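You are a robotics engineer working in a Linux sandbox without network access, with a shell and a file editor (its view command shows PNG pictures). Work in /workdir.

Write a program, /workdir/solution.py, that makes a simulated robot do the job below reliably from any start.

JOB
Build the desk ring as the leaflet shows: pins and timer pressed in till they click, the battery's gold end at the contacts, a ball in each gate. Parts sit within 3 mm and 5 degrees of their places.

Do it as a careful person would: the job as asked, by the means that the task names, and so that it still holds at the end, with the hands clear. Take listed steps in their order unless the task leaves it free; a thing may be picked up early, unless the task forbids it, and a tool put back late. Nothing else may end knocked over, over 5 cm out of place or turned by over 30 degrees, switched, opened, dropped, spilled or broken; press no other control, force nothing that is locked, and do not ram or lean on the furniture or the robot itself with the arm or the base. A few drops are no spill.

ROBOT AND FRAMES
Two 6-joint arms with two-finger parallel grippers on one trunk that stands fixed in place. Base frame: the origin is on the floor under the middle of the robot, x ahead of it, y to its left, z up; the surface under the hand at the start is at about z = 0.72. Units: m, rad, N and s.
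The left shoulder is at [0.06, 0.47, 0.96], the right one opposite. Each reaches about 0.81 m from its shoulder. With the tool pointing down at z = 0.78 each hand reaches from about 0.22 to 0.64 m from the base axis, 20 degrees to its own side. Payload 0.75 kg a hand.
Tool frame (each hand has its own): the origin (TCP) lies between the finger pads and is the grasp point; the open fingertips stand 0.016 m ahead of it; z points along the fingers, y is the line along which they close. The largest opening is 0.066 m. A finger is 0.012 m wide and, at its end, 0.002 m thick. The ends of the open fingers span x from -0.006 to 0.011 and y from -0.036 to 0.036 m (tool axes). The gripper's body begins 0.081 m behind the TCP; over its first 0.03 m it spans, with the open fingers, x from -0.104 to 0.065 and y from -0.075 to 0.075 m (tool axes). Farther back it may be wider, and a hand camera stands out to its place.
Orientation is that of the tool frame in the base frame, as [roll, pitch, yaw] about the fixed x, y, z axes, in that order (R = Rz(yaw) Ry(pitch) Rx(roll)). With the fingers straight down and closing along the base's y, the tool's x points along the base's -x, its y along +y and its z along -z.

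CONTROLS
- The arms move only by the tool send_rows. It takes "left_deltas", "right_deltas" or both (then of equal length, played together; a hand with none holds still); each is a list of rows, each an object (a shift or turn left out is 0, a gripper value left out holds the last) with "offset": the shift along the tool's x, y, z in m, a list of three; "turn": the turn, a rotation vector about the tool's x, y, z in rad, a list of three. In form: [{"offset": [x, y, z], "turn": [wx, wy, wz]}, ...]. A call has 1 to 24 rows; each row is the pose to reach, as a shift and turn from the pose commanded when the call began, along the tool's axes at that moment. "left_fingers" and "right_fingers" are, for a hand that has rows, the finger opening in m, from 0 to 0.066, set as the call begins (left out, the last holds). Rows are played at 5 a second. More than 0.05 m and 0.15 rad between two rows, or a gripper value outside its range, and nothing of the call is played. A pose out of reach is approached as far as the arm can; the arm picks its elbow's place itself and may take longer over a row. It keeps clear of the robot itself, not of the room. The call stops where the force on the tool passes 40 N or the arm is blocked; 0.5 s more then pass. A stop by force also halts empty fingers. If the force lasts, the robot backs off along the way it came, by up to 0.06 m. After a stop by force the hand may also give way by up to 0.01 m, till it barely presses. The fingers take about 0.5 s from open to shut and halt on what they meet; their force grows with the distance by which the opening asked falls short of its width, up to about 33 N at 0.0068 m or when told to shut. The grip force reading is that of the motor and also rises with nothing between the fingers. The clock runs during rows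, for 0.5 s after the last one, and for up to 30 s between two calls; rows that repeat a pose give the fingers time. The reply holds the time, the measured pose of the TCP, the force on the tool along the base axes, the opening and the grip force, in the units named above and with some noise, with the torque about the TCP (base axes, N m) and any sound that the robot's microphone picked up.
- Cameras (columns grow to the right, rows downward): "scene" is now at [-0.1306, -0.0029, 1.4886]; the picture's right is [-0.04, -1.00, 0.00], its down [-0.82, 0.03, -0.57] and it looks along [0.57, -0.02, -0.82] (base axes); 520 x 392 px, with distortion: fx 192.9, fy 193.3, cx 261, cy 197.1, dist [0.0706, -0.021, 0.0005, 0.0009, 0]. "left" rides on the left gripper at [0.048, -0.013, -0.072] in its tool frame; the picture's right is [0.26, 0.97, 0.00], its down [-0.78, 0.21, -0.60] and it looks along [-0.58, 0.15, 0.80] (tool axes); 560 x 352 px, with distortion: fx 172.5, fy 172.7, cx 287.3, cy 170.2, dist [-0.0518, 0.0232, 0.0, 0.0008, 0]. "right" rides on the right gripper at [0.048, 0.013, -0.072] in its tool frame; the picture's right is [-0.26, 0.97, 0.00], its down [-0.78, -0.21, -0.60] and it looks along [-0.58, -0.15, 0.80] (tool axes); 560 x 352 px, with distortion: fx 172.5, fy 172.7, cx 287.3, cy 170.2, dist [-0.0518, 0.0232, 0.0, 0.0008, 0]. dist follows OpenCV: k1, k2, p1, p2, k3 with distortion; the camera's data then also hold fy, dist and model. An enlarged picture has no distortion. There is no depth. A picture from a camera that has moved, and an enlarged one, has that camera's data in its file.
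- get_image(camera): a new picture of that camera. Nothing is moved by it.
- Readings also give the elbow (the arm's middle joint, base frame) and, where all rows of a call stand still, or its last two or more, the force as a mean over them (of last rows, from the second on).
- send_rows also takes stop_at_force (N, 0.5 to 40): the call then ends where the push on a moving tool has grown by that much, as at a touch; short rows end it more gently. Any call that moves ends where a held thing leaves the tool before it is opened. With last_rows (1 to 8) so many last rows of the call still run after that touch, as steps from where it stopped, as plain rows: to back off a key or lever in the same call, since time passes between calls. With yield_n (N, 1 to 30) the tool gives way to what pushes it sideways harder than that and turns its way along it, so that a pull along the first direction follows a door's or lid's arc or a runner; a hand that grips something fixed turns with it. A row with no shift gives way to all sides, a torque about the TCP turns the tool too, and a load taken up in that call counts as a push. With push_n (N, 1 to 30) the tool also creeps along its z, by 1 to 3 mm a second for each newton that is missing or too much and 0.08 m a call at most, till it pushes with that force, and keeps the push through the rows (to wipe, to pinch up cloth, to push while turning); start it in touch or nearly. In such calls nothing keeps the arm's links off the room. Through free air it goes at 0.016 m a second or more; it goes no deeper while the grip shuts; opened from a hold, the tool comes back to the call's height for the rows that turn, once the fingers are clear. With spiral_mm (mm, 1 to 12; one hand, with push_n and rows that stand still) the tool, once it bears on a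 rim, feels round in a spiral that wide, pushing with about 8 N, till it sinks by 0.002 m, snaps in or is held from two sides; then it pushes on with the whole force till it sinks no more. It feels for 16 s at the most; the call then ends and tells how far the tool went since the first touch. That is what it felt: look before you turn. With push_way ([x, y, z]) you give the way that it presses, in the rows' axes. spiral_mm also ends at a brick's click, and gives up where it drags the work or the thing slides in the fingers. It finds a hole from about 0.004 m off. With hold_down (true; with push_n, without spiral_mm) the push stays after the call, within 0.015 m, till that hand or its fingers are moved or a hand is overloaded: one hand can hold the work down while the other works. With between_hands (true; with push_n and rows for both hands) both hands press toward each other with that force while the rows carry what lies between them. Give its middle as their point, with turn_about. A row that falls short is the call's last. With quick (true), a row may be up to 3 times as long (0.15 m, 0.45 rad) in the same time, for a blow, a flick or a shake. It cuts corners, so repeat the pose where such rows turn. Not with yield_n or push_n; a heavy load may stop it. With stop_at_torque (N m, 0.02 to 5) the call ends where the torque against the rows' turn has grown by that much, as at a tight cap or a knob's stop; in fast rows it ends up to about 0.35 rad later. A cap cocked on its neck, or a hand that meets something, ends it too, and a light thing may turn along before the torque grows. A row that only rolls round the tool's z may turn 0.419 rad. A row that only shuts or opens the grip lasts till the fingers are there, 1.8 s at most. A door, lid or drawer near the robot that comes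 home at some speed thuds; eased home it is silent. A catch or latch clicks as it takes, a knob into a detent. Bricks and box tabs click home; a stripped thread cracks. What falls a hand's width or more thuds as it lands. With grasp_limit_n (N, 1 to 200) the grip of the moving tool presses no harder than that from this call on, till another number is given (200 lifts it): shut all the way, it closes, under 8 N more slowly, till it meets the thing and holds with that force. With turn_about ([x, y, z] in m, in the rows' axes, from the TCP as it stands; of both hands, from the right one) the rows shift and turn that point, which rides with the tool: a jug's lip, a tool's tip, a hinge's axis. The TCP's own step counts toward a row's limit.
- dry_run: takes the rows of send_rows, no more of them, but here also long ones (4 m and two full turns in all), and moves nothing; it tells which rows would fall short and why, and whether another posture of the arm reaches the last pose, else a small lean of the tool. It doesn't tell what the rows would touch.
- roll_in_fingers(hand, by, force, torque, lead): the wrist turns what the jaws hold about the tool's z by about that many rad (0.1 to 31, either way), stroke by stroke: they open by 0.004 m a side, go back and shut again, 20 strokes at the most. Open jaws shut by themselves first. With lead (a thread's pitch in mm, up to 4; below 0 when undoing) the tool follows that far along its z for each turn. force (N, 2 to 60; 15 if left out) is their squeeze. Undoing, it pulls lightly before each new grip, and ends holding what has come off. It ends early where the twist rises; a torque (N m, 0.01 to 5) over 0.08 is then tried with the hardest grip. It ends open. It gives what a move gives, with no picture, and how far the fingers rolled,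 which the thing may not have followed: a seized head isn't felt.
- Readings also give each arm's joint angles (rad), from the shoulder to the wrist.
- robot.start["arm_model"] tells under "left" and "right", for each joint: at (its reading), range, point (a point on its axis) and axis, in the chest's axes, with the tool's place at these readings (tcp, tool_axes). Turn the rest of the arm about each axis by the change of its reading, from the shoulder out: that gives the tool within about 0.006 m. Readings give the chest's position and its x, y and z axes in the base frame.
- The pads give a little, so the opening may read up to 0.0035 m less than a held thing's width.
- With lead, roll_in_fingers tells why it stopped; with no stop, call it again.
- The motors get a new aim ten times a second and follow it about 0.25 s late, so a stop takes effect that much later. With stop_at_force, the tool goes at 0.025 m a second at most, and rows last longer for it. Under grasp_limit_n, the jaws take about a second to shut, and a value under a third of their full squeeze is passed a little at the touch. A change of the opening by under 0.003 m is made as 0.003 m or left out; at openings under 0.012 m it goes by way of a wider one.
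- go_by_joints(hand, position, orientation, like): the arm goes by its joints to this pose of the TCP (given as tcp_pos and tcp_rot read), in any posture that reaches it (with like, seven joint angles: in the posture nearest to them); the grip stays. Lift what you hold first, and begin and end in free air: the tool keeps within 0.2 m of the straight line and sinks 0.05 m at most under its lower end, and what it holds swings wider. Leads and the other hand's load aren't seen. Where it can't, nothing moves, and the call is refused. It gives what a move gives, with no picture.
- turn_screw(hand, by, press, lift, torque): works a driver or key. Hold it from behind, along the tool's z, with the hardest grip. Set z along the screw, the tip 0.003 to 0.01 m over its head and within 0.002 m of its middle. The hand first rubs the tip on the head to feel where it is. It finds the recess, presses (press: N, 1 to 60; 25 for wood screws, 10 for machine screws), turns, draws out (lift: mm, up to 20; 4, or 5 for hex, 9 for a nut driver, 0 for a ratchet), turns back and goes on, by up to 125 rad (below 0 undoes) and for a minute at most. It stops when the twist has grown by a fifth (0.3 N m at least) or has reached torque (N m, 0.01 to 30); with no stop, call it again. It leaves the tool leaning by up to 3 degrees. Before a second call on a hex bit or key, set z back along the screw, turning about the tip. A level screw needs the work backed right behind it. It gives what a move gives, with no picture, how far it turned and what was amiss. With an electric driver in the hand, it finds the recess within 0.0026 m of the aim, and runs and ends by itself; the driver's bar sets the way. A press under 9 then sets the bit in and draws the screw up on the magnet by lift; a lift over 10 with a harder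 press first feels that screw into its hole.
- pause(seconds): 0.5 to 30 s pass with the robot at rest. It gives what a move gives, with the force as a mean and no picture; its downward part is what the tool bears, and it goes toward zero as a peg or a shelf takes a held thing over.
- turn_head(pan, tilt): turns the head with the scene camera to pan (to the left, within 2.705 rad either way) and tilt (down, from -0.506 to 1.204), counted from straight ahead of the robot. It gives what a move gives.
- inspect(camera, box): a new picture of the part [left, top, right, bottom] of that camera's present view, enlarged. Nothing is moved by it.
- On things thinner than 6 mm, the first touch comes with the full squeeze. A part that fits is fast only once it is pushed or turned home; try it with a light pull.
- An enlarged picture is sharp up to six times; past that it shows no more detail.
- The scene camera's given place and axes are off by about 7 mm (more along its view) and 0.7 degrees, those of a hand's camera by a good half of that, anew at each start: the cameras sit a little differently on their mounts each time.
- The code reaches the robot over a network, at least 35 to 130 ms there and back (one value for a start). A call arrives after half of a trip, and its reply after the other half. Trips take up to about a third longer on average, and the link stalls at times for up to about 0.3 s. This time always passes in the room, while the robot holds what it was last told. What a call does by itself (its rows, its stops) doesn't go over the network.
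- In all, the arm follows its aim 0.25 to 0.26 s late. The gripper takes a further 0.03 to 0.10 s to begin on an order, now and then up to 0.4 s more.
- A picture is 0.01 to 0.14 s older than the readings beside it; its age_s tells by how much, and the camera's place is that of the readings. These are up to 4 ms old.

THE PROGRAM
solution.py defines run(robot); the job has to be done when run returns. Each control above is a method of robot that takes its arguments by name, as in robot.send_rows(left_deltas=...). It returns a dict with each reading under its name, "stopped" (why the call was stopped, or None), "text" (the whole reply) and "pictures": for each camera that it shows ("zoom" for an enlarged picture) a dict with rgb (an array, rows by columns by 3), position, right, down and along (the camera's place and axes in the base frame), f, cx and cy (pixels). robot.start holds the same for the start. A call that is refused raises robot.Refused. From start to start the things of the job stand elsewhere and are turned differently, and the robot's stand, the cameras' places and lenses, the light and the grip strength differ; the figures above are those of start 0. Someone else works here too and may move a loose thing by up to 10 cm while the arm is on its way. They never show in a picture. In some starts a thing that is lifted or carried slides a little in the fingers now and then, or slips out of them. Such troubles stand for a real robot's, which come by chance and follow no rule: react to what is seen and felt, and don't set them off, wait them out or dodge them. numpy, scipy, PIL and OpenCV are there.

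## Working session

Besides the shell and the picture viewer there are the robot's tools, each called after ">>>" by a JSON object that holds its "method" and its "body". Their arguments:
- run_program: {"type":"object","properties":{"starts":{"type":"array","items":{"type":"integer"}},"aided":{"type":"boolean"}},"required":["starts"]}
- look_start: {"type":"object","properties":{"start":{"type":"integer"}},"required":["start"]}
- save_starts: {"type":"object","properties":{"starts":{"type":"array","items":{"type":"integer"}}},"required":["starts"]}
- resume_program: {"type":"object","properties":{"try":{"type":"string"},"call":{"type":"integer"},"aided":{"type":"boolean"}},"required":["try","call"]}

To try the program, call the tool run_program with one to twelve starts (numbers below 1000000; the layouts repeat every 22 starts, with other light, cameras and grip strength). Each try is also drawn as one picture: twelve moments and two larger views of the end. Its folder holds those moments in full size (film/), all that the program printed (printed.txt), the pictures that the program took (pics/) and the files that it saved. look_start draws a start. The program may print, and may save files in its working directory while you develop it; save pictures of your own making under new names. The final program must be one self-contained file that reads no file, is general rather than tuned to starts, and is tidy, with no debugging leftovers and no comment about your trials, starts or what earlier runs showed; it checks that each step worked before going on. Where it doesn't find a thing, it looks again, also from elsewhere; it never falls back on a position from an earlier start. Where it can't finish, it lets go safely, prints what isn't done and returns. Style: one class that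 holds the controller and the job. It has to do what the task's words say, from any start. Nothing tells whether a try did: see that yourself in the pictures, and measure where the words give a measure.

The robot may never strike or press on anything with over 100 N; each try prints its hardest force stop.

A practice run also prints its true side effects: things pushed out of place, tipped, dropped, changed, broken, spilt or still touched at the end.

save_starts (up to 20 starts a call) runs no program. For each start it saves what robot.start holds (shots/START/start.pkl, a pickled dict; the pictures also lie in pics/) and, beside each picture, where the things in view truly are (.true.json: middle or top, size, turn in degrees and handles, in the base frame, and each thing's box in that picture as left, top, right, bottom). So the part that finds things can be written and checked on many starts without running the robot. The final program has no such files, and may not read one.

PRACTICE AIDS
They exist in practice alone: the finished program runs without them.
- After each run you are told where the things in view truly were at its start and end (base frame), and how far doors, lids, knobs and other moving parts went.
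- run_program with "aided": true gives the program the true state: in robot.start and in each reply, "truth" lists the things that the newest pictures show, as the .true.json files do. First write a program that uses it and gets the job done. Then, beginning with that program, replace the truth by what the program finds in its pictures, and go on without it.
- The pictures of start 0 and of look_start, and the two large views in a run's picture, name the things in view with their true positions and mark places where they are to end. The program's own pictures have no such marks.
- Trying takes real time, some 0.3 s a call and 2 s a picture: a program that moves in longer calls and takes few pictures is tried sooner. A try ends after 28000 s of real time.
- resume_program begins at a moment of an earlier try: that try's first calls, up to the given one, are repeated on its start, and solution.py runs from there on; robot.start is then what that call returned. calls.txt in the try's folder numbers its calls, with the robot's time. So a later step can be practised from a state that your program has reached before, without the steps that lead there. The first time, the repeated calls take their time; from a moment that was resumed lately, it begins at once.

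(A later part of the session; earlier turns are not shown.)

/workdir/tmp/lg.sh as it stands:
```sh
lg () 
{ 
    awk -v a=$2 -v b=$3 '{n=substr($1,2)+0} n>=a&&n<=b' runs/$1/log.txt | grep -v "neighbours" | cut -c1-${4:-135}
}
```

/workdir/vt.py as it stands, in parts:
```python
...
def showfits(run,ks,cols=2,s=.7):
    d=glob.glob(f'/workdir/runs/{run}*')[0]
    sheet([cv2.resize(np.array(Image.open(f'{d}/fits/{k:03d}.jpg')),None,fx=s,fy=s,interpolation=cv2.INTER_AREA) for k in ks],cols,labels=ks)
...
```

```bash
cd /workdir; . tmp/lg.sh; grep "LEG pin\|TROUBLE\|PUT pin\|SURVEY" runs/024_start23/log.txt | cut -c1-260 | head -50
```

```text
[13 40s] SURVEY edge 0.347 board [558.7 110.4] -83 missing [] [('gree', 610, 533, 720), ('gree', 542, 331, 720), ('coil', 693, -318, 720), ('coil', 663, -142, 720), ('gate', 579, -117, 720), ('gate', 588, -266, 720), ('batt', 388, 552, 720), ('time', 418, -291
[225 76s] LEG pin right cost 4.1 from [ 469.2 -165.4  722.7] tilt 0 w 15.6 hold [ 0.   0.  36.5] skew [0. 0. 0.] to [331.8  11.7 732.1]
[243 78s] PUT pin seat 3 [ 1.2  0.6 10.6][-0.6 -0.1 -0.7]
[243 83s] LEG pin right cost 10.9 from [ 579.8 -359.5  728. ] tilt 0 w 15.6 hold [-12.    0.   24.5] skew [0. 0. 0.] to [446.8 -75.8 747.9]
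[259 85s] PUT pin seat None [ -73.9 -107.9    8.9][78.1 45.9 -0.5]
[259 90s] LEG pin right cost 8.4 from [448.8 -75.8 749.5] tilt 38 w 15.6 hold [-9.5  0.  35.8] skew [0. 0. 0.] to [530.9  17.9 732.1]
[275 92s] PUT pin seat 0 [1.5 2.3 8.2][-1.3 -0.4  1.6]
[275 98s] LEG pin right cost 10.9 from [ 506.1 -144.1  728. ] tilt 0 w 15.6 hold [-12.    0.   24.5] skew [0. 0. 0.] to [441.4 -60.  748. ]
[294 100s] PUT pin seat None [-106.5  -81.4    8.2][  1.1 -91.1  -1.1]
[294 105s] LEG pin left cost 10.2 from [441.6 -63.9 749. ] tilt 54 w 15.6 hold [ 7.3  0.  38. ] skew [0. 0. 0.] to [329.1 217.1 732.1]
[301 111s] LEG pin right cost 12.6 from [445.3 -63.7 746.9] tilt 7 w 15.6 hold [11.9  0.  22.9] skew [0. 0. 0.] to [410.  -91.4 748. ]
[317 114s] PUT pin seat None [ 70.  -89.    8.1][-90.6  -0.9   0.1]
[317 119s] LEG pin left cost 8.5 from [400.8 -89.4 748.8] tilt 31 w 15.6 hold [-10.4   0.   30.5] skew [0. 0. 0.] to [530.2 218.6 732.1]
[336 121s] PUT pin seat 1 [-0.   0.6  6.5][-0.2  0.2 -3. ]
[336 127s] LEG pin right cost 14.2 from [ 518.7 -105.9  728. ] tilt 15 w 32.7 hold [-12.    0.   16.4] skew [0. 0. 0.] to [444.2 -90.8 748. ]
[353 129s] PUT pin seat None [-96.2 -92.3   7.9][-87.7 -25.4  -1.5]
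[353 134s] LEG pin left cost 9.3 from [443.5 -90.9 748.8] tilt 31 w 15.6 hold [-10.4   0.   34.5] skew [0. 0. 0.] to [328.9 212.8 732.1]
[371 136s] TROUBLE a pin is not where it was
[383 147s] SURVEY edge 0.347 board [432.7 115.1] -89 missing ['pin'] [('batt', 388, 552, 720), ('time', 418, -291, 726), ('pin', 531, 219, 731), ('pin', 537, 19, 732), ('ball', 412, -166, 748), ('ball', 416, -93, 748)]
[394 159s] SURVEY edge 0.347 board [432.7 115.1] -89 missing ['pin'] [('batt', 388, 552, 720), ('time', 418, -291, 726), ('pin', 531, 219, 731), ('pin', 537, 19, 732), ('ball', 412, -166, 748), ('ball', 416, -93, 748)]
[401 174s] LEG pin left cost 8.1 from [607.8 666.7 728. ] tilt 53 w 15.6 hold [ 7.3  0.  38. ] skew [0. 0. 0.] to [329.8 213.2 732.1]
[405 175s] TROUBLE a pin is not where it was
[417 187s] SURVEY edge 0.347 board [432.7 115.1] -89 missing ['pin'] [('batt', 388, 552, 720), ('time', 418, -291, 726), ('pin', 531, 219, 731), ('pin', 537, 19, 732), ('ball', 412, -166, 748), ('ball', 416, -93, 748)]
[428 199s] SURVEY edge 0.347 board [432.7 115.1] -89 missing ['pin'] [('batt', 388, 552, 720), ('time', 418, -291, 726), ('pin', 531, 219, 731), ('pin', 537, 19, 732), ('ball', 412, -166, 748), ('ball', 416, -93, 748)]
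[435 214s] LEG pin left cost 10.0 from [611.9 669.3 728. ] tilt 45 w 15.6 hold [ 8.5  0.  37. ] skew [0. 0. 0.] to [329.8 213.2 732.1]
[439 214s] TROUBLE a pin is not where it was
[451 225s] SURVEY edge 0.347 board [432.7 115.1] -89 missing ['pin'] [('batt', 388, 552, 720), ('time', 418, -291, 726), ('pin', 531, 219, 731), ('pin', 537, 19, 732), ('ball', 412, -166, 748), ('ball', 416, -93, 748)]
[462 236s] SURVEY edge 0.347 board [432.7 115.1] -89 missing ['pin'] [('batt', 388, 552, 720), ('time', 418, -291, 726), ('pin', 531, 219, 731), ('pin', 537, 19, 732), ('ball', 412, -166, 748), ('ball', 416, -93, 748)]
[493 277s] TROUBLE a pin is not where it was
[505 287s] SURVEY edge 0.347 board [432.7 115.1] -89 missing ['pin'] [('batt', 388, 552, 720), ('time', 418, -291, 726), ('pin', 531, 219, 731), ('pin', 537, 19, 732), ('ball', 412, -166, 748), ('ball', 416, -93, 748), ('pin', 410, -311, 728)]
[521 290s] TROUBLE a pin is not where it was
[533 301s] SURVEY edge 0.347 board [432.7 115.1] -89 missing ['pin'] [('batt', 388, 552, 720), ('time', 418, -291, 726), ('pin', 531, 219, 731), ('pin', 537, 19, 732), ('ball', 412, -166, 748), ('ball', 416, -93, 748)]
[544 313s] SURVEY edge 0.347 board [432.7 115.1] -89 missing ['pin'] [('batt', 388, 552, 720), ('time', 418, -291, 726), ('pin', 531, 219, 731), ('pin', 537, 19, 732), ('ball', 412, -166, 748), ('ball', 416, -93, 748)]
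[572 355s] TROUBLE a pin is nowhere to be seen
[584 366s] SURVEY edge 0.347 board [432.7 115.1] -89 missing ['pin'] [('batt', 388, 552, 720), ('time', 418, -291, 726), ('pin', 531, 219, 731), ('pin', 537, 19, 732), ('ball', 412, -166, 748), ('ball', 416, -93, 748)]
[595 377s] SURVEY edge 0.347 board [432.7 115.1] -89 missing ['pin'] [('batt', 388, 552, 720), ('time', 418, -291, 726), ('pin', 531, 219, 731), ('pin', 537, 19, 732), ('ball', 412, -166, 748), ('ball', 416, -93, 748)]
[602 392s] LEG pin left cost 9.9 from [614.6 667.  728. ] tilt 8 w 15.6 hold [-11.9   0.   26.1] skew [0. 0. 0.] to [465.8 359.2 728. ]
[606 392s] TROUBLE a pin is not where it was
[618 405s] SURVEY edge 0.347 board [432.7 115.1] -89 missing ['pin'] [('batt', 388, 552, 720), ('time', 418, -291, 726), ('pin', 531, 219, 731), ('pin', 537, 19, 732), ('ball', 412, -166, 748), ('ball', 416, -93, 748)]
[629 417s] SURVEY edge 0.347 board [432.7 115.1] -89 missing ['pin'] [('batt', 388, 552, 720), ('time', 418, -291, 726), ('pin', 531, 219, 731), ('pin', 537, 19, 732), ('ball', 412, -166, 748), ('ball', 416, -93, 748)]
[636 431s] LEG pin left cost 10.7 from [609.9 671.5 728. ] tilt 0 w 15.6 hold [12.   0.  24.5] skew [0. 0. 0.] to [465.8 359.2 728. ]
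[640 432s] TROUBLE a pin is not where it was
[652 444s] SURVEY edge 0.347 board [432.7 115.1] -89 missing ['pin'] [('batt', 388, 552, 720), ('time', 418, -291, 726), ('pin', 531, 219, 731), ('pin', 537, 19, 732), ('ball', 412, -166, 748), ('ball', 416, -93, 748)]
[677 458s] SURVEY edge 0.347 board [432.7 115.1] -89 missing ['pin'] [('batt', 388, 552, 720), ('time', 418, -291, 726), ('pin', 531, 219, 731), ('pin', 537, 19, 732), ('ball', 412, -166, 748), ('ball', 416, -93, 748)]
[684 474s] LEG pin left cost 11.3 from [608.5 667.7 728. ] tilt 38 w 15.6 hold [-9.5  0.  35.8] skew [0. 0. 0.] to [334.6  12.2 732.1]
[688 475s] TROUBLE a pin is not where it was
[700 486s] SURVEY edge 0.347 board [432.7 115.1] -89 missing ['pin'] [('batt', 388, 552, 720), ('time', 418, -291, 726), ('pin', 531, 219, 731), ('pin', 537, 19, 732), ('ball', 412, -166, 748), ('ball', 416, -93, 748)]
[711 498s] SURVEY edge 0.347 board [432.7 115.1] -89 missing ['pin'] [('batt', 388, 552, 720), ('time', 418, -291, 726), ('pin', 531, 219, 731), ('pin', 537, 19, 732), ('ball', 412, -166, 748), ('ball', 416, -93, 748)]
[725 518s] TROUBLE no hand can get over the pin
```

```bash
cd /workdir; grep -h -B1 -A0 "line press\|snap" runs/021_start2[56]/log.txt runs/024_start{22,24,31,33}/log.txt | grep "press\|snap\|approach" | grep -v "line press.*w0.0 $" | cut -c1-120 | head -90; sed -n 368,373p runs/024_start22/calls.txt | cut -c1-700
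```

```text
[400 127s]   line approach [-1.4 -1.3 -2.9][-0.3  0.4 -0.1] F [-0.9 -2.   1.5] w0.0 
[401 127s]   !! send_rows False heard: snap
[401 127s]   line press [-1.2 -1.4 -5.6][-0.3  0.4  0.1] F [-0.4 -1.8 15.6] w0.0 [ -0.  -0. -10.]
[412 128s]   line approach [-3.2 -0.6 -3.9][0.1 0.3 0.1] F [0.9 0.5 1.8] w0.0 
[413 128s]   !! send_rows False heard: snap
[413 128s]   line press [ -4.4   1.  -11.3][ 0.5  0.7 -0. ] F [ 0.1 -0.6 12.7] w0.0 [ -0.  -0. -10.]
[419 129s]   line approach [0.1 0.  0. ][ 0.  -0.1  0.1] F [0.3 1.3 1.1] w0.0 
[420 129s]   line press [-0.6 -1.2 -4.1][-0.3  0.1  0.1] F [ 0.5  2.4 13.2] w0.0 [ -0.  -0. -10.]
[421 129s]   line press [-1.1 -1.9 -4.4][-0.4  0.2  0.1] F [ 3.3  4.3 13.5] w0.0 [ -0.  -0. -18.]
[422 129s]   !! send_rows False heard: snap
[422 129s]   line press [-1.8 -3.5 -7.9][-0.9  0.5  0.1] F [ 3.3  5.3 17.6] w0.0 [ -0.  -0. -26.]
[430 130s]   line approach [-2.7 -0.8 -1.6][-0.2  0.1 -0.3] F [ 0.3 -1.5  0.8] w0.0 
[431 130s]   line press [-3.1 -0.  -3.9][ 0.2  0.3 -0.2] F [-1.8  0.6 13.4] w0.0 [ -0.  -0. -10.]
[432 130s]   line press [-3.   0.4 -3.8][ 0.3  0.4 -0.1] F [-0.4 -2.3  9.5] w0.0 [ -0.  -0. -18.]
[433 130s]   !! send_rows False heard: snap
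[433 130s]   line press [-4.3  1.8 -7.5][ 0.7  0.8 -0.3] F [ 4.3 -6.  13.4] w0.0 [ -0.  -0. -26.]
[447 132s]   !! send_rows True the right : [-0.0005, -0.0025, -0.0064] / heard: snap / stopped in row 2 (right hand): SA
[443 111s]   line approach [-1.   0.  -1.1][ 0.   0.3 -0.1] F [0.5 0.1 1.4] w0.0 
[444 111s]   !! send_rows False heard: snap
[444 111s]   line press [-2.5  1.4 -5.2][ 0.4  0.3 -0.2] F [-1.   0.7 18.4] w0.0 [ -0.  -0. -10.]
[450 111s]   line approach [-0.   0.1  1. ][ 0.   0.1 -0.1] F [ 1.8 -0.4  1. ] w0.0 
[451 111s]   !! send_rows False heard: snap
[451 111s]   line press [-2.4  1.5 -6. ][0.5 0.4 0.2] F [ 3.6 -1.6  9.9] w0.0 [ -0.  -0. -10.]
[456 112s]   line approach [ 1.2 -1.1  0.7][0.3 0.2 0.1] F [-0.5  0.   1.7] w0.0 
[457 112s]   !! send_rows False heard: snap
[457 112s]   line press [ 0.5  2.3 -6.3][0.7 0.  0.4] F [ 2.3 -2.1  9.9] w0.0 [ -0.  -0. -10.]
[462 112s]   line approach [-0.2 -1.2  1.3][-0.  -0.  -0.2] F [ 0.7 -0.3  1.3] w0.0 
[463 112s]   line press [-2.2  0.9 -1.7][-0. -0. -0.] F [ 0.2 -1.7 12.9] w0.0 [ -0.  -0. -10.]
[464 112s]   line press [-0.8  2.9 -1.4][ 0.6  0.5 -0. ] F [ 1.2 -1.1  5.4] w0.0 [ -0.  -0. -18.]
[465 112s]   line press [-2.6  4.3 -2.3][0.5 0.5 0.3] F [ 2.7 -0.4 14.6] w0.0 [ -0.  -0. -26.]
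[483 118s]   line approach [ 0.4 -1.3  0.5][-0.3  0.  -0.1] F [1.4 0.4 0.9] w0.0 
[484 118s]   line press [-0.3  0.  -1.2][ 0.1  0.  -0.3] F [ 0.4 -1.2 12.6] w0.0 [ -0.  -0. -10.]
[485 118s]   line press [-1.   2.8 -0.9][0.3 0.2 0.3] F [ 2.7 -3.3 11. ] w0.0 [ -0.  -0. -18.]
[486 118s]   !! send_rows False heard: snap
[486 118s]   line press [-1.4  2.8 -4.6][ 0.5  0.4 -0.1] F [ 4.2 -1.3 17.6] w0.0 [ -0.  -0. -26.]
[517 122s]   line approach [-0.6  0.3 -0.3][-0.2 -0.   0.2] F [ 0.1 -1.4  0.4] w34.8 
[518 122s]   !! send_rows False heard: snap
[283 80s]   line approach [-2.4  0.1 -4.3][0.  0.6 0. ] F [ 1.  -1.2  2.5] w0.0 
[284 80s]   line press [-7.8 -3.8 -3.1][ 0.2  0.8 -0.3] F [-4.4  2.1 19. ] w0.0 [ -0.  -0. -10.]
[285 81s]   line press [-9.  -4.  -4.3][ 0.1  1.  -0.3] F [-3.9  1.3 28. ] w0.0 [ -0.  -0. -18.]
[286 81s]   !! send_rows True heard: snap / stopped in row 8 (left hand): the force on the tool passed its limit at 49 N
[309 83s]   line approach [-2.4  1.1 -4.8][0.5 0.4 0.1] F [-3.7  2.6  0.1] w0.0 
[310 83s]   line press [-2.4  2.4 -5.9][ 0.4  0.8 -0.1] F [-0.4  1.  16.4] w0.0 [ -0.  -0. -10.]
[311 83s]   line press [-0.5  2.6 -6.3][ 0.4  0.6 -0.1] F [ 0.8 -0.5 25.1] w0.0 [ -0.  -0. -18.]
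[331 86s]   line approach [-1.7  1.3 -2.6][0.1 0.3 0.1] F [-0.1  0.1  2. ] w0.0 
[332 86s]   line press [-2.6  2.6 -7.2][0.7 0.7 0.1] F [ 5.1 -3.7 15.7] w0.0 [ -0.  -0. -10.]
[333 86s]   line press [-4.2  2.2 -7.9][0.9 0.9 0. ] F [ 3.8 -4.  29.7] w0.0 [ -0.  -0. -18.]
[334 86s]   line press [-3.   2.7 -7.9][ 0.4  0.7 -0. ] F [ 2.6 -2.8 34. ] w0.0 [ -0.  -0. -26.]
[341 87s]   line approach [-1.5 -1.1 -2.8][-0.4  0.5  0.1] F [-0.9 -1.3  1.6] w0.0 
[342 87s]   !! send_rows False heard: snap
[342 87s]   line press [-2.6 -1.3 -6. ][-0.5  0.7 -0.1] F [ 1.8  2.6 12.8] w0.0 [ -0.  -0. -10.]
[349 87s]   line approach [-0.1 -0.4  0.2][ 0.1  0.2 -0.1] F [ 0.6 -1.6  0.4] w0.0 
[350 88s]   !! send_rows False heard: snap
[350 88s]   line press [-1.2  1.3 -4.4][ 0.4  0.3 -0.2] F [ 2.6 -3.7 16.4] w0.0 [ -0.  -0. -10.]
[356 88s]   line approach [ 0.5 -0.2 -0.2][ 0.2 -0.  -0.1] F [-0.2  0.   1.9] w0.0 
[357 88s]   line press [ 0.6  0.2 -2.9][-0.1  0.  -0.2] F [ 2.1  4.2 14.2] w0.0 [ -0.  -0. -10.]
[358 88s]   !! send_rows False heard: snap
[358 88s]   line press [-1.2 -1.7 -6.3][-0.4  0.4  0.1] F [ 3.8  5.7 18.5] w0.0 [ -0.  -0. -18.]
[369 90s]   line approach [ 0.9  0.  -0.2][-0.2 -0.2  0.2] F [1.1 0.2 2.3] w34.9 
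[370 90s]   !! send_rows False heard: snap
[350 113s]   line approach [ 0.5  0.3 -2.1][ 0.1 -0.   0. ] F [ 1.8 -0.5  2.3] w0.0 
[351 113s]   !! send_rows False heard: snap
[351 113s]   line press [-0.8  1.6 -3.2][0.2 0.1 0.1] F [ 4.7 -2.9 19.1] w0.0 [ -0.  -0. -10.]
[356 114s]   line approach [-0.3 -0.2 -0.5][0.  0.1 0.2] F [ 1.1 -0.9  1.6] w0.0 
[357 114s]   !! send_rows False heard: snap
[357 114s]   line press [-1.1  0.7 -4.1][0.2 0.2 0.2] F [ 4.5 -2.2 17.3] w0.0 [ -0.  -0. -10.]
[388 141s]   line approach [-0.3  0.3 -0.5][0.  0.2 0.4] F [1.2 1.  1.7] w0.0 
[389 141s]   line press [-3.2 -0.6 -2.1][-0.3  0.4  0.2] F [-3.8 -1.  18.9] w0.0 [ -0.  -0. -10.]
[390 141s]   !! send_rows False heard: snap
[390 141s]   line press [-2.9 -0.9 -5.7][-0.4  0.2  0.3] F [ 4.2  6.3 32.2] w0.0 [ -0.  -0. -18.]
[398 142s]   line approach [-0.5  0.2 -1.8][-0.   0.3  0.1] F [0.5 0.  1.5] w0.0 
[399 142s]   line press [-3.4 -0.3 -3.6][ 0.2  0.6 -0. ] F [ 2.2 -3.8 19.8] w0.0 [ -0.  -0. -10.]
[400 142s]   !! send_rows False heard: snap
[400 142s]   line press [-2.   3.4 -7.1][ 0.4  0.9 -0. ] F [ 5.  -3.5 26.1] w0.0 [ -0.  -0. -18.]
[392 128s]   line approach [-0.5  0.4 -0.8][ 0.1  0.3 -0.2] F [ 0.3 -0.1  0.9] w0.0 
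[393 128s]   !! send_rows False heard: snap
[393 128s]   line press [-2.3  0.9 -5. ][ 0.3  0.6 -0.3] F [ 5.1 -2.4 14.2] w0.0 [ -0.  -0. -10.]
[398 129s]   line approach [-1.6 -0.2 -1. ][-0.   0.3 -0.2] F [ 1.4 -0.7  1.2] w0.0 
[399 129s]   !! send_rows False heard: snap
[399 129s]   line press [-0.9  0.5 -2.6][ 0.2  0.2 -0.1] F [ 4.5 -3.7 19.5] w0.0 [ -0.  -0. -10.]
368 649.1 s get_image
369 651.7 s send_rows
370 653.9 s send_rows
371 654.8 s send_rows
372 656.6 s send_rows
373 662.0 s send_rows
```

```bash
cd /workdir; . tmp/lg.sh; lg 024_start23 346 372 170; echo; lg 024_start23 232 243 150;  lg 024_start23 264 275 150; lg 024_start23 326 336 150; grep -n "fit#" runs/024_start23/log.txt | awk -F'[][ ]' '$2>=350 && $2<=372' | cut -c1-60
```

```text
[346 128s]   travel right [440. -75. 820.] [-0.7 -1.9 -3.5][ 0.   0.2 -0.2]
[348 128s]   fit#127 > pin q0.77 n135 [-0.6 -0.2  1.3][  3.1 -11.6  -0.7]
[348 128s]   fit#128 fixture tray q0.79 n482 [0.  0.5 0.4][-0.2 -0.   0. ]
[349 128s]   line put [ 0.5 -0.4  0.2][-0.  -0.   0.1] F [-3.2 -3.   5.9] w32.0 [-0.  -0.  -1.5]
[351 128s]   line let_go [-1.2 -0.6 -1.5][-0.1  0.   0.1] F [ 0.6  0.8 -2.5] w47.0 
[353 128s]   fit#129 > pin q0.75 n169 [-0.8 -0.5  0.4][-1.1 -0.9  0.2]
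[353 129s]   fit#130 > pin q0.37 n154 [-0.8 -0.5 -0.4][-1.2  0.2  0.1]
[353 129s] PUT pin seat None [-96.2 -92.3   7.9][-87.7 -25.4  -1.5]
[353 134s] LEG pin left cost 9.3 from [443.5 -90.9 748.8] tilt 31 w 15.6 hold [-10.4   0.   34.5] skew [0. 0. 0.] to [328.9 212.8 732.1]
[354 134s]   travel right [ 300. -600. 1030.] [ 1.8 -2.9 -3. ][0.4 0.9 0.1]
[356 134s]   travel left [433.7 -57.6 818.4] [-2.  -0.9 -1.5][0.  0.2 0.1]
[358 134s]   fit#133 > pin q0.70 n166 [ 5.1 -1.2 -0.6][-0.2 -0.2  0.5]
[358 135s]   fit#134 > pin q0.32 n196 [ 5.  -1.6 -0.8][ 0.8 -0.   0.9]
[359 135s]   line approach [-0.8 -0.4 -0.1][ 0.3  0.2 -0.1] F [-3.4  3.6  0.5] w29.5 
[361 135s]   line take [ 0.1  1.5 -6.7][0.5 0.1 0.3] F [ 0.8 -0.5 -1.9] w14.5 
[363 135s]   travel left [331.3 222.9 826.6] [ 0.9  0.2 -0.3][0.2 0.  0.1]
[365 135s]   fit#137 > pin q0.75 n142 [-0.6 -2.2  0.8][-3.6  0.5  0. ]
[365 135s]   fit#138 fixture board q0.72 n900 [0.1 0.3 2.2][-0.5 -1.4 -0.2]
[366 136s]   line approach [-0.4  0.9  0.5][ 0.1 -0.1 -0.1] F [-2.1  0.8  1.4] w14.5 
[367 136s]   line insert [0.1 0.2 2.9][ 0.  -0.3 -0.1] F [-3.1  5.   7.9] w14.5 None
[368 136s]   !! send_rows False heard: thud, thud
[369 136s]   line let_go [ 0.3 -0.2 -0.6][ 0.3 -0.1  0. ] F [ 1.6 -0.7 -3.6] w21.5 
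[371 136s]   fit#139 > pin q0.10 n141 [-4.1 -7.3  0. ][0.  0.3 1.5]
[371 136s] TROUBLE a pin is not where it was
[372 136s]   travel left [ 300.  600. 1030.] [ 1.   1.9 -3.7][-0.4  0.7  0. ]

[232 76s]   line take [-1.1 -0.1 -3. ][-0.2  0.2  0.2] F [-0.8 -0.9 -2.1] w14.5 
[234 76s]   travel right [331.8  11.7 828.6] [-0.1 -0.  -2. ][-0.2  0.2 -0. ]
[236 77s]   fit#72 > pin q0.72 n114 [-0.3 -0.1  1.4][0.3 0.1 0. ]
[236 77s]   fit#73 fixture board q0.58 n873 [-1.9  2.1 -2.3][-0.1 -0.1 -0.5]
[237 77s]   line approach [-0.4 -1.1 -0.1][-0.1 -0.2  0.3] F [0.8 0.9 1.5] w14.5 
[238 77s]   line insert [1.1 0.4 5.6][ 0.2 -0.3 -0. ] F [-3.6 -7.2  8.5] w14.5 None
[239 77s]   !! send_rows True the right : [0.0011, 0.0006, -0.0079] / stopped in row 2 (right hand): SANK; CM
[241 77s]   line let_go [-1.1 -1.4 -6.9][-0.5  0.2  0.2] F [-0.5 -0.9 -1.5] w29.5 
[243 77s]   fit#74 > pin q0.49 n148 [ 1.9  0.8 -0.8][-0.6 -0.4 -0.3]
[243 78s]   fit#75 fixture board q0.59 n606 [-0.   1.  -2.8][ 0.  -0.3  0.4]
[243 78s] PUT pin seat 3 [ 1.2  0.6 10.6][-0.6 -0.1 -0.7]
[243 83s] LEG pin right cost 10.9 from [ 579.8 -359.5  728. ] tilt 0 w 15.6 hold [-12.    0.   24.5] skew [0. 0. 0.] to [446.8 -75.8 747.9]
[265 91s]   line take [-0.2 -1.  -3.4][-0.2 -0.   0.4] F [ 4.1  2.4 -1.2] w14.7 
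[266 91s]   travel right [528.6   8.7 827.9] [-0.5  0.1 -0.7][0.  0.  0.1]
[268 91s]   fit#88 > pin q0.82 n144 [ 0.2  1.4 -1.9][ 4.4 -0.3  0.1]
[268 92s]   fit#89 fixture board q0.72 n900 [ 2.  -0.7 -1. ][-0.2 -0.6 -0.5]
[269 92s]   line approach [-0.6 -1.3 -1.6][-0.2 -0.1  0.3] F [-3.9 -3.9  2.2] w14.5 
[270 92s]   line insert [0.  1.2 4.3][ 0.3 -0.1 -0. ] F [-6.2 -6.1  7. ] w14.5 None
[271 92s]   !! send_rows True the right : [0.0018, 0.0046, -0.0064] / stopped in row 2 (right hand): SANK; CM
[273 92s]   line let_go [-3.3 -2.  -6. ][-0.4  0.1  0.1] F [ 4.8  4.  -1.9] w22.7 
[275 92s]   fit#90 > pin q0.48 n141 [ 0.9  3.7 -0.2][-1.6 -1.   1.6]
[275 92s]   fit#91 fixture board q0.61 n734 [-0.7  1.2 -2. ][-0.3 -0.6  0.1]
[275 92s] PUT pin seat 0 [1.5 2.3 8.2][-1.3 -0.4  1.6]
[275 98s] LEG pin right cost 10.9 from [ 506.1 -144.1  728. ] tilt 0 w 15.6 hold [-12.    0.   24.5] skew [0. 0. 0.] to [441.4 -60.  748. ]
[327 120s]   travel left [532.8 228.7 822.6] [ 0.  -0.7 -1.5][ 0.4 -0.  -0.1]
[329 120s]   fit#120 > pin q0.67 n121 [0.2 1.1 1. ][ 0.1 -0.  -0. ]
[329 120s]   fit#121 fixture board q0.73 n900 [ 1.  -2.1 -1. ][-0.3 -1.2  0.9]
[330 120s]   line approach [-0.3  0.2 -0.3][ 0.4 -0.  -0.4] F [-3.3  0.9  2. ] w14.5 
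[331 120s]   line insert [0.2 0.5 6. ][ 0.1  0.2 -0.5] F [-12.4   4.8  12.7] w14.5 None
[332 120s]   !! send_rows True the left : [-0.0007, 0.001, -0.0082] / stopped in row 2 (left hand): SANK; CM
[334 120s]   line let_go [-0.8  0.5 -5. ][ 0.3  0.4 -0.1] F [ 4.2 -0.8 -3.1] w25.5 
[336 121s]   fit#122 > pin q0.67 n140 [-0.4  0.9 -0.6][-0.4 -1.  -2.7]
[336 121s]   fit#123 fixture board q0.70 n870 [ 0.1 -0.1 -0.7][-0.2 -1.2  0.2]
[336 121s] PUT pin seat 1 [-0.   0.6  6.5][-0.2  0.2 -3. ]
[336 127s] LEG pin right cost 14.2 from [ 518.7 -105.9  728. ] tilt 15 w 32.7 hold [-12.    0.   16.4] skew [0. 0. 0.] to [444.2 -90.8 748. ]
319:[353 128s]   fit#129 > pin q0.75 n169 [-0.8 -0.5  0.4][-
320:[353 129s]   fit#130 > pin q0.37 n154 [-0.8 -0.5 -0.4][-
321:[353 129s]   fit#131 neighbours tray q0.82 n424 [-0.3  0
322:[353 129s]   fit#132 neighbours ball q0.35 n47 [-0.5 -0.
327:[358 134s]   fit#133 > pin q0.70 n166 [ 5.1 -1.2 -0.6][-
328:[358 135s]   fit#134 > pin q0.32 n196 [ 5.  -1.6 -0.8][ 
329:[358 135s]   fit#135 neighbours tray q0.90 n280 [ 5.4 -1
330:[358 135s]   fit#136 neighbours ball q0.41 n56 [ 4.9 -1.
334:[365 135s]   fit#137 > pin q0.75 n142 [-0.6 -2.2  0.8][-
335:[365 135s]   fit#138 fixture board q0.72 n900 [0.1 0.3 2
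340:[371 136s]   fit#139 > pin q0.10 n141 [-4.1 -7.3  0. ][0
```

```bash
cd /workdir; python - <<'E'
from vt import *
showfits('024_start23',[137,138,139,73,74,89],2,.62)
E
grep "fixture board" runs/024_start23/log.txt | cut -c1-100 | head -40
```

```text
[41 43s]   fit#1 fixture board q0.76 n450 [ 0.7 -0.1 -0.5][-0.1  0.  -0.1]
[43 43s]   fit#2 fixture board q0.70 n450 [-0.   0.4 -0.7][-0.2 -0.   0. ]
[48 43s]   fit#3 fixture board q0.77 n450 [ 0.7 -0.6 -1.7][-0.1 -0.4  0.3]
[59 48s]   fit#7 fixture board q0.77 n800 [-0.4  2.8 -1.5][-0.3 -0.7 -0.3]
[64 48s]   fit#9 fixture board q0.77 n634 [-0.3  0.1 -1.9][-0.2 -0.4  0. ]
[75 49s]   fit#13 fixture board q0.74 n900 [-0.2 -0.2 -1.4][-0.1 -0.4  0. ]
[81 50s]   fit#15 fixture board q0.74 n666 [ 0.3  0.  -1.2][-0.1 -0.5  0.1]
[91 55s]   fit#19 fixture board q0.74 n900 [-0.1  0.1 -1.6][-0.  -0.6 -0.1]
[96 55s]   fit#21 fixture board q0.74 n692 [-0.3  0.3 -1.5][ 0.1 -0.6 -0.1]
[107 56s]   fit#25 fixture board q0.78 n900 [ 0.2 -3.4 -1.3][ 0.  -0.3  0.4]
[113 57s]   fit#27 fixture board q0.74 n796 [-0.1 -0.1 -2.1][-0.  -0.4 -0.1]
[124 58s]   fit#31 fixture board q0.73 n787 [-0.3  3.4 -1.3][-0.1 -0.4 -0.1]
[130 59s]   fit#33 fixture board q0.73 n480 [-0.1  0.3 -1.6][-0.1 -0.3  0. ]
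[141 61s]   fit#38 fixture board q0.67 n824 [-0.3 -0.1 -1.1][ 0.1 -0.4 -0.3]
[146 61s]   fit#40 fixture board q0.59 n737 [-0.8 -0.2 -3.2][ 0.  -0.1  0.3]
[156 62s]   fit#43 fixture board q0.75 n568 [-0.  -0.9 -0.8][-0.1 -0.3 -0. ]
[162 63s]   fit#45 fixture board q0.72 n403 [-0.3 -0.2 -1.4][-0.1 -0.3 -0. ]
[172 64s]   fit#49 fixture board q0.81 n444 [ 3.   0.8 -1.3][ 0.3 -0.1  0.1]
[178 65s]   fit#51 fixture board q0.76 n618 [-0.2 -0.2 -0.8][ 0.1 -0.1  0. ]
[188 66s]   fit#55 fixture board q0.77 n681 [-1.6 -2.9  0.4][-0.2 -0.3 -0.4]
[194 66s]   fit#57 fixture board q0.67 n701 [-0.1 -0.4 -0.3][-0.2 -0.6 -0.1]
[204 68s]   fit#60 fixture board q0.78 n353 [-0.5  4.2 -1. ][ 0.  -0.1  0.1]
[210 68s]   fit#62 fixture board q0.70 n440 [-0.8 -0.4 -1.3][ 0.2 -0.3  0.3]
[219 69s]   fit#65 fixture board q0.66 n487 [ 1.7 -2.6 -0.8][-0.  -0.2  0.2]
[225 70s]   fit#67 fixture board q0.64 n795 [ 0.2  0.3 -1.4][ 0.1 -0.4 -0.1]
[236 77s]   fit#73 fixture board q0.58 n873 [-1.9  2.1 -2.3][-0.1 -0.1 -0.5]
[243 78s]   fit#75 fixture board q0.59 n606 [-0.   1.  -2.8][ 0.  -0.3  0.4]
[268 92s]   fit#89 fixture board q0.72 n900 [ 2.  -0.7 -1. ][-0.2 -0.6 -0.5]
[275 92s]   fit#91 fixture board q0.61 n734 [-0.7  1.2 -2. ][-0.3 -0.6  0.1]
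[329 120s]   fit#121 fixture board q0.73 n900 [ 1.  -2.1 -1. ][-0.3 -1.2  0.9]
[336 121s]   fit#123 fixture board q0.70 n870 [ 0.1 -0.1 -0.7][-0.2 -1.2  0.2]
[365 135s]   fit#138 fixture board q0.72 n900 [0.1 0.3 2.2][-0.5 -1.4 -0.2]
```

View /workdir/tmp/m.png

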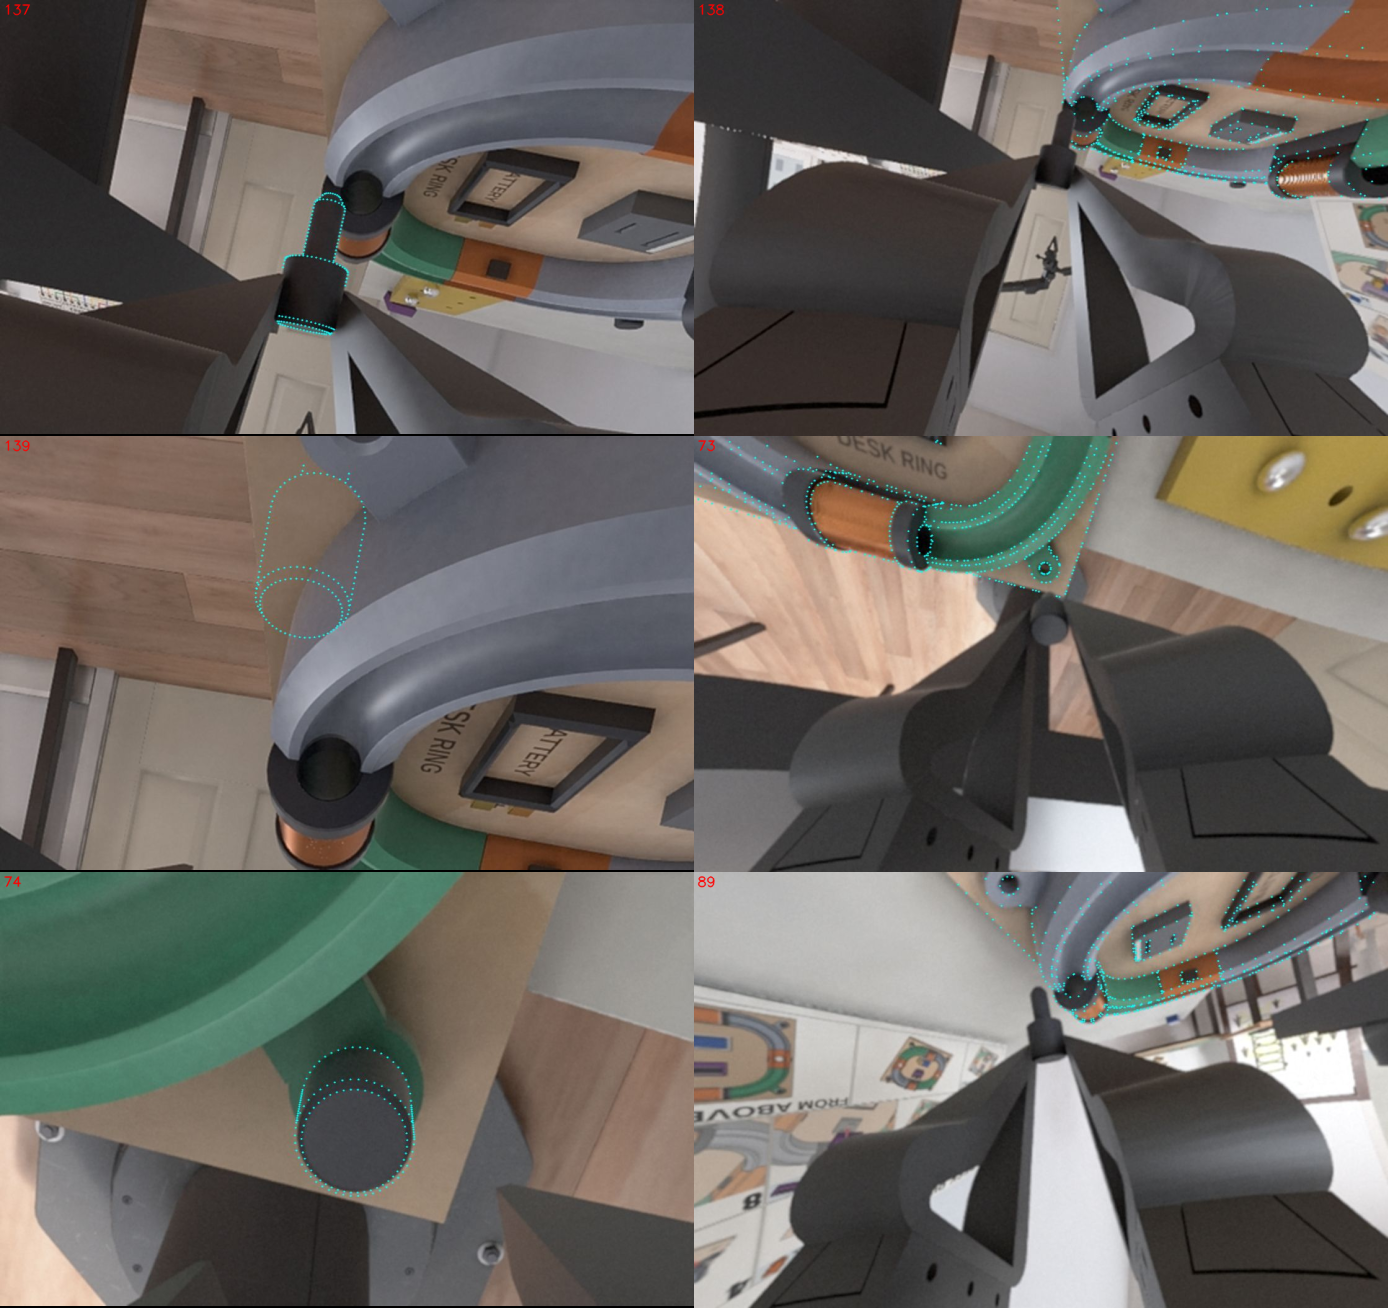

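```bash
cd /workdir; . tmp/lg.sh; for n in 31 33 24; do grep SURVEY runs/024_start$n/log.txt | cut -c1-70 | head -3; grep -c slide_board runs/024_start$n/log.txt;  grep -A2 "line slide_board" runs/024_start$n/log.txt | grep -v "let_go\|^--"| cut -c1-120 | head -12; done; grep "travel left" runs/024_start31/log.txt | tail -2; lg 024_start33 556 600 | cut -c1-150; grep -l "left the tool" runs/*/log.txt
```

```text
[13 36s] SURVEY edge 0.345 board [559.9   1.3] -92 missing [] [('gree'
125
[58 42s]   line slide_board [ 6.1  4.6 -1.8][-0.1 -0.2  0.4] F [7.2 1.5 7.7] w35.3 [-3.5  0.   0. ]
[61 42s]   fit#7 fixture board q0.78 n450 [ 1.  -0.3 -0.4][-0.2 -0.4  0.6]
[408 143s]   line slide_board [-17.9  -6.2  -0.8][ 0.3  1.7 -0.3] F [-24.4  14.8  -4.4] w35.3 [ 3.5 -0.1  0. ]
[411 143s]   fit#125 fixture board q0.75 n323 [-0.8  0.9 -0.4][-0.1 -0.   1.2]
[417 144s]   line slide_board [-18.2  -2.4  -1.3][ 0.9  2.2 -0.6] F [-26.6  20.5  -6.1] w35.3 [3.5 0.  0. ]
[420 144s]   fit#128 fixture board q0.73 n337 [-0.2  2.3 -0.3][-0.  -0.   1.5]
[426 145s]   line slide_board [-17.9  -3.2  -1.7][ 1.1  2.3 -0.6] F [-28.2  21.7  -1.3] w35.3 [3.5 0.  0. ]
[429 146s]   fit#131 fixture board q0.75 n343 [-0.4  2.6 -0.5][-0.1 -0.1  1.5]
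[435 147s]   line slide_board [-17.5  -3.4  -1.8][ 1.   2.1 -0.4] F [-20.7  12.8   0.8] w35.3 [3.5 0.  0. ]
[438 147s]   fit#134 fixture board q0.75 n339 [-1.1  2.8 -0.7][-0.  -0.   1.2]
[444 148s]   line slide_board [-17.8  -2.9  -1.3][ 0.9  2.3 -0.5] F [-29.8  21.7  -4.3] w35.3 [3.5 0.1 0. ]
[447 148s]   fit#137 fixture board q0.74 n353 [-0.8  2.6 -0.7][-0.1 -0.1  1.4]
[13 36s] SURVEY edge 0.337 board [528.5  96.2] -88 missing [] [('gree'
[229 72s] SURVEY edge 0.337 board [418.7 114.7] -90 missing [] [('batt
[528 157s] SURVEY edge 0.337 board [413.3 144.6] -81 missing [] [('bat
14
[44 40s]   line slide_board [ 3.3  1.7 -1.3][-0.  -0.1  0.1] F [ 9.9 -2.6  7.1] w35.4 [-3.5  0.5  0. ]
[47 40s]   fit#3 fixture board q0.77 n450 [-0.8 -0.1 -1. ][-0.2 -0.2 -0. ]
[407 130s]   line slide_board [-19.9  -3.8  -0.8][ 1.2  2.3 -0.8] F [-30.3  13.4   1.4] w35.4 [3.5 0.  0. ]
[410 130s]   fit#124 fixture board q0.75 n386 [ 0.1  0.9 -0.6][-0.  -0.1  0.4]
[416 131s]   line slide_board [-12.5  -0.1  -1.2][ 1.1  2.1 -0.1] F [-23.4  14.3   0.3] w35.5 [3.5 0.  0. ]
[419 132s]   fit#127 fixture board q0.70 n393 [-7.5  0.2 -1. ][-0.1 -0.1 -0.1]
[425 133s]   line slide_board [-10.   -0.7   0.2][ 0.7  1.7 -0.4] F [-20.9  10.7  -7.1] w36.1 [3.5 0.1 0. ]
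[428 133s]   fit#130 fixture board q0.68 n388 [-9.8 -0.8 -0.7][-0.2 -0.1  0.5]
[434 134s]   line slide_board [-18.3  -1.6  -1.1][ 1.3  2.4 -0.6] F [-30.8  15.3   1.3] w35.4 [3.5 0.1 0. ]
[437 134s]   fit#133 fixture board q0.75 n372 [-0.9  1.1 -0.6][-0.1 -0.1  0.4]
[443 135s]   line slide_board [-18.7  -1.   -1.2][ 1.3  2.8 -0.4] F [-29.3  14.6   0.8] w35.4 [3.5 0.  0. ]
[446 136s]   fit#136 fixture board q0.75 n388 [-0.5  0.9 -0.7][-0.1 -0.   0.3]
[13 36s] SURVEY edge 0.335 board [561.3 116.2] -84 missing [] [('gree'
[851 190s] SURVEY edge 0.335 board [409.2 134.5] -83 missing [] [('bat
[900 207s] SURVEY edge 0.335 board [410.2 138.3] -89 missing [] [('tim
54
[73 50s]   line slide_board [ 2.8  3.1 -1.6][0.  0.1 0.2] F [7.1 1.4 6. ] w35.3 [-3.5  0.   0. ]
[76 50s]   fit#14 fixture board q0.75 n450 [ 0.6 -0.8 -1.1][ 0.1 -0.3  0.5]
[364 115s]   line slide_board [-19.2  -5.3  -1.4][ 0.9  2.3 -0.7] F [-25.2   8.4   1.7] w35.3 [ 3.5 -0.1  0. ]
[367 116s]   fit#120 fixture board q0.69 n374 [ 0.3  1.8 -1. ][ 0.1 -0.1  0.9]
[374 117s]   line slide_board [-12.7  -0.6  -1.1][ 0.9  1.7 -0.2] F [-24.2  13.2  -5.3] w36.0 [ 3.5 -0.1  0. ]
[377 117s]   fit#123 fixture board q0.66 n389 [-6.1  0.2 -1.2][ 0.  -0.1  0.2]
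[384 118s]   line slide_board [-18.1  -2.5  -1.8][ 1.1  2.3 -0.5] F [-26.1  13.5  -3.1] w35.3 [ 3.5 -0.   0. ]
[387 118s]   fit#126 fixture board q0.69 n362 [-1.  2. -1.][ 0.1 -0.   0.6]
[393 119s]   line slide_board [-18.4  -2.9  -2.5][ 1.3  2.4 -0.8] F [-30.1  15.7   0.3] w35.7 [ 3.5 -0.1  0. ]
[396 120s]   fit#129 fixture board q0.70 n367 [-0.8  2.5 -1.1][ 0.1 -0.   0.9]
[403 120s]   line slide_board [-18.   -1.9  -2.4][ 1.4  2.5 -0.7] F [-29.5  15.9  -1. ] w35.3 [ 3.5 -0.2  0. ]
[406 121s]   fit#132 fixture board q0.68 n410 [-0.1  2.5 -0.4][ 0.1 -0.1  0.4]
[1740 306s]   travel left [414.2  -0.1 813.5] [0.3 1.5 1.3][ 0.1 -0.1 -0.3]
[1750 307s]   travel left [ 300.  600. 1030.] [ 1.5 -0.8 -5. ][-0.4  0.8  0.1]
[556 160s]   !! send_rows True stopped in row 6 (left hand): the held thing left the tool; CM
[556 160s] TROUBLE the left arm was stopped: stopped in row 6 (left hand): the held thing left the tool; the commanded pose is now the 
[558 160s]   travel left [ 300.  600. 1030.] [ 1.4  1.5 -4.6][-0.5  0.9  0.1]
[569 171s] SURVEY edge 0.337 board [410.3 186.4] -86 missing [] [('batt', 561, 461, 720), ('pin', 318, 79, 732), ('pin', 302, 278, 731)
[571 171s] cam left False
[572 171s]   travel left [310.3 306.4 894. ] [-0.3 -0.3 -0.1][-0.2  0.1 -0. ]
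[574 172s] cam left False
[576 172s]   travel left [390.3 346.4 864. ] [-0.5  0.   0.5][ 0.2 -0.2  0.3]
[578 173s] cam left False
[581 173s]   travel left [290.3 216.4 864. ] [-0.9  0.3 -3.2][ 0.3  0.4 -0.1]
[583 174s] cam left False
[586 174s]   travel left [330.3 286.4 874. ] [-1.  -0.1 -4. ][0.3 0.6 0.3]
[588 175s] cam left False
[590 175s]   travel left [350.3 266.4 854. ] [ 0.5 -1.1  0.2][ 0.  -0.1  0.1]
[592 176s] cam left False
[594 176s]   travel left [310.3 286.4 864. ] [-1.1 -0.2 -3.5][ 0.2  0.3 -0.1]
[596 176s] cam left False
[597 177s] TROUBLE the left hand does not see the board well
[598 177s]   travel left [ 300.  600. 1030.] [ 0.7 -0.2 -4. ][-0.4  0.7 -0.1]
runs/021_start25/log.txt
runs/024_start24/log.txt
runs/024_start33/log.txt
```

```bash
cd /workdir; cat tmp/an21.py; grep -h -B3 -A3 "left the tool" runs/0{15,16,17,18,19,20,21}*/log.txt | cut -c1-150 | head -40
```

```text
import re,glob,sys,numpy as np
np.set_printoptions(precision=1,suppress=True,linewidth=200)
for d in sorted(glob.glob(f'runs/{sys.argv[1]}*')):
    L=open(d+'/log.txt').read().split('\n'); E={'left':[],'right':[]}; prev=''
    for l in L:
        m=re.search(r'travel (\w+) \[([^\]]*)\]',l)
        if m: arm=m.group(1); p=np.array(m.group(2).split(),float); r=np.hypot(p[0]-60,abs(p[1]-(470 if arm=='left' else -470)))
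        m=re.search(r'line approach \[([^\]]*)\]\[([^\]]*)\]',l)
        if m and 'line approach' not in prev: E[arm].append([r,*map(float,m.group(1).split()),*map(float,m.group(2).split())])
        prev=l
    for a,e in E.items():
        e=np.array(e)
        if len(e)<5: continue
        for nm,s in (('near',e[:,0]<400),('far ',e[:,0]>=400)):
            if s.sum()>1: print(d[-2:],a[0],nm,s.sum(),'mean',e[s,1:4].mean(0),'sd',e[s,1:4].std(0),'maxxy',np.hypot(e[s,1],e[s,2]).max().round(1))
[459 133s]   line approach [-5.4 -0.9 -4.9][-0.1  0.9 -0.6] F [-3.  -0.6  2.6] w62.0 
[460 133s]   line approach [-1.1 -1.  -5. ][-0.2  0.4 -0.2] F [ 0.9  0.8 -3.7] w62.0 
[461 133s]   line approach [-4.1 -0.1 -5. ][-0.2  0.6 -0.2] F [-3.1  0.5  2.5] w62.0 
[463 133s]   !! send_rows True stopped in row 7 (left hand): the held thing left the tool; CM
[463 133s] TROUBLE the left arm was stopped: stopped in row 7 (left hand): the held thing left the tool; the commanded pose is now the measured one
[465 133s]   travel left [ 300.  600. 1030.] [ 2.   0.2 -4.5][-0.3  0.9  0.1]
[476 136s] SURVEY edge 0.296 board [412.9  66.4] -89 missing [] [('ball', 327, -212, 728), ('ball', 361, -193, 748)]
[476 136s] TROUBLE a battery has slipped out
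```

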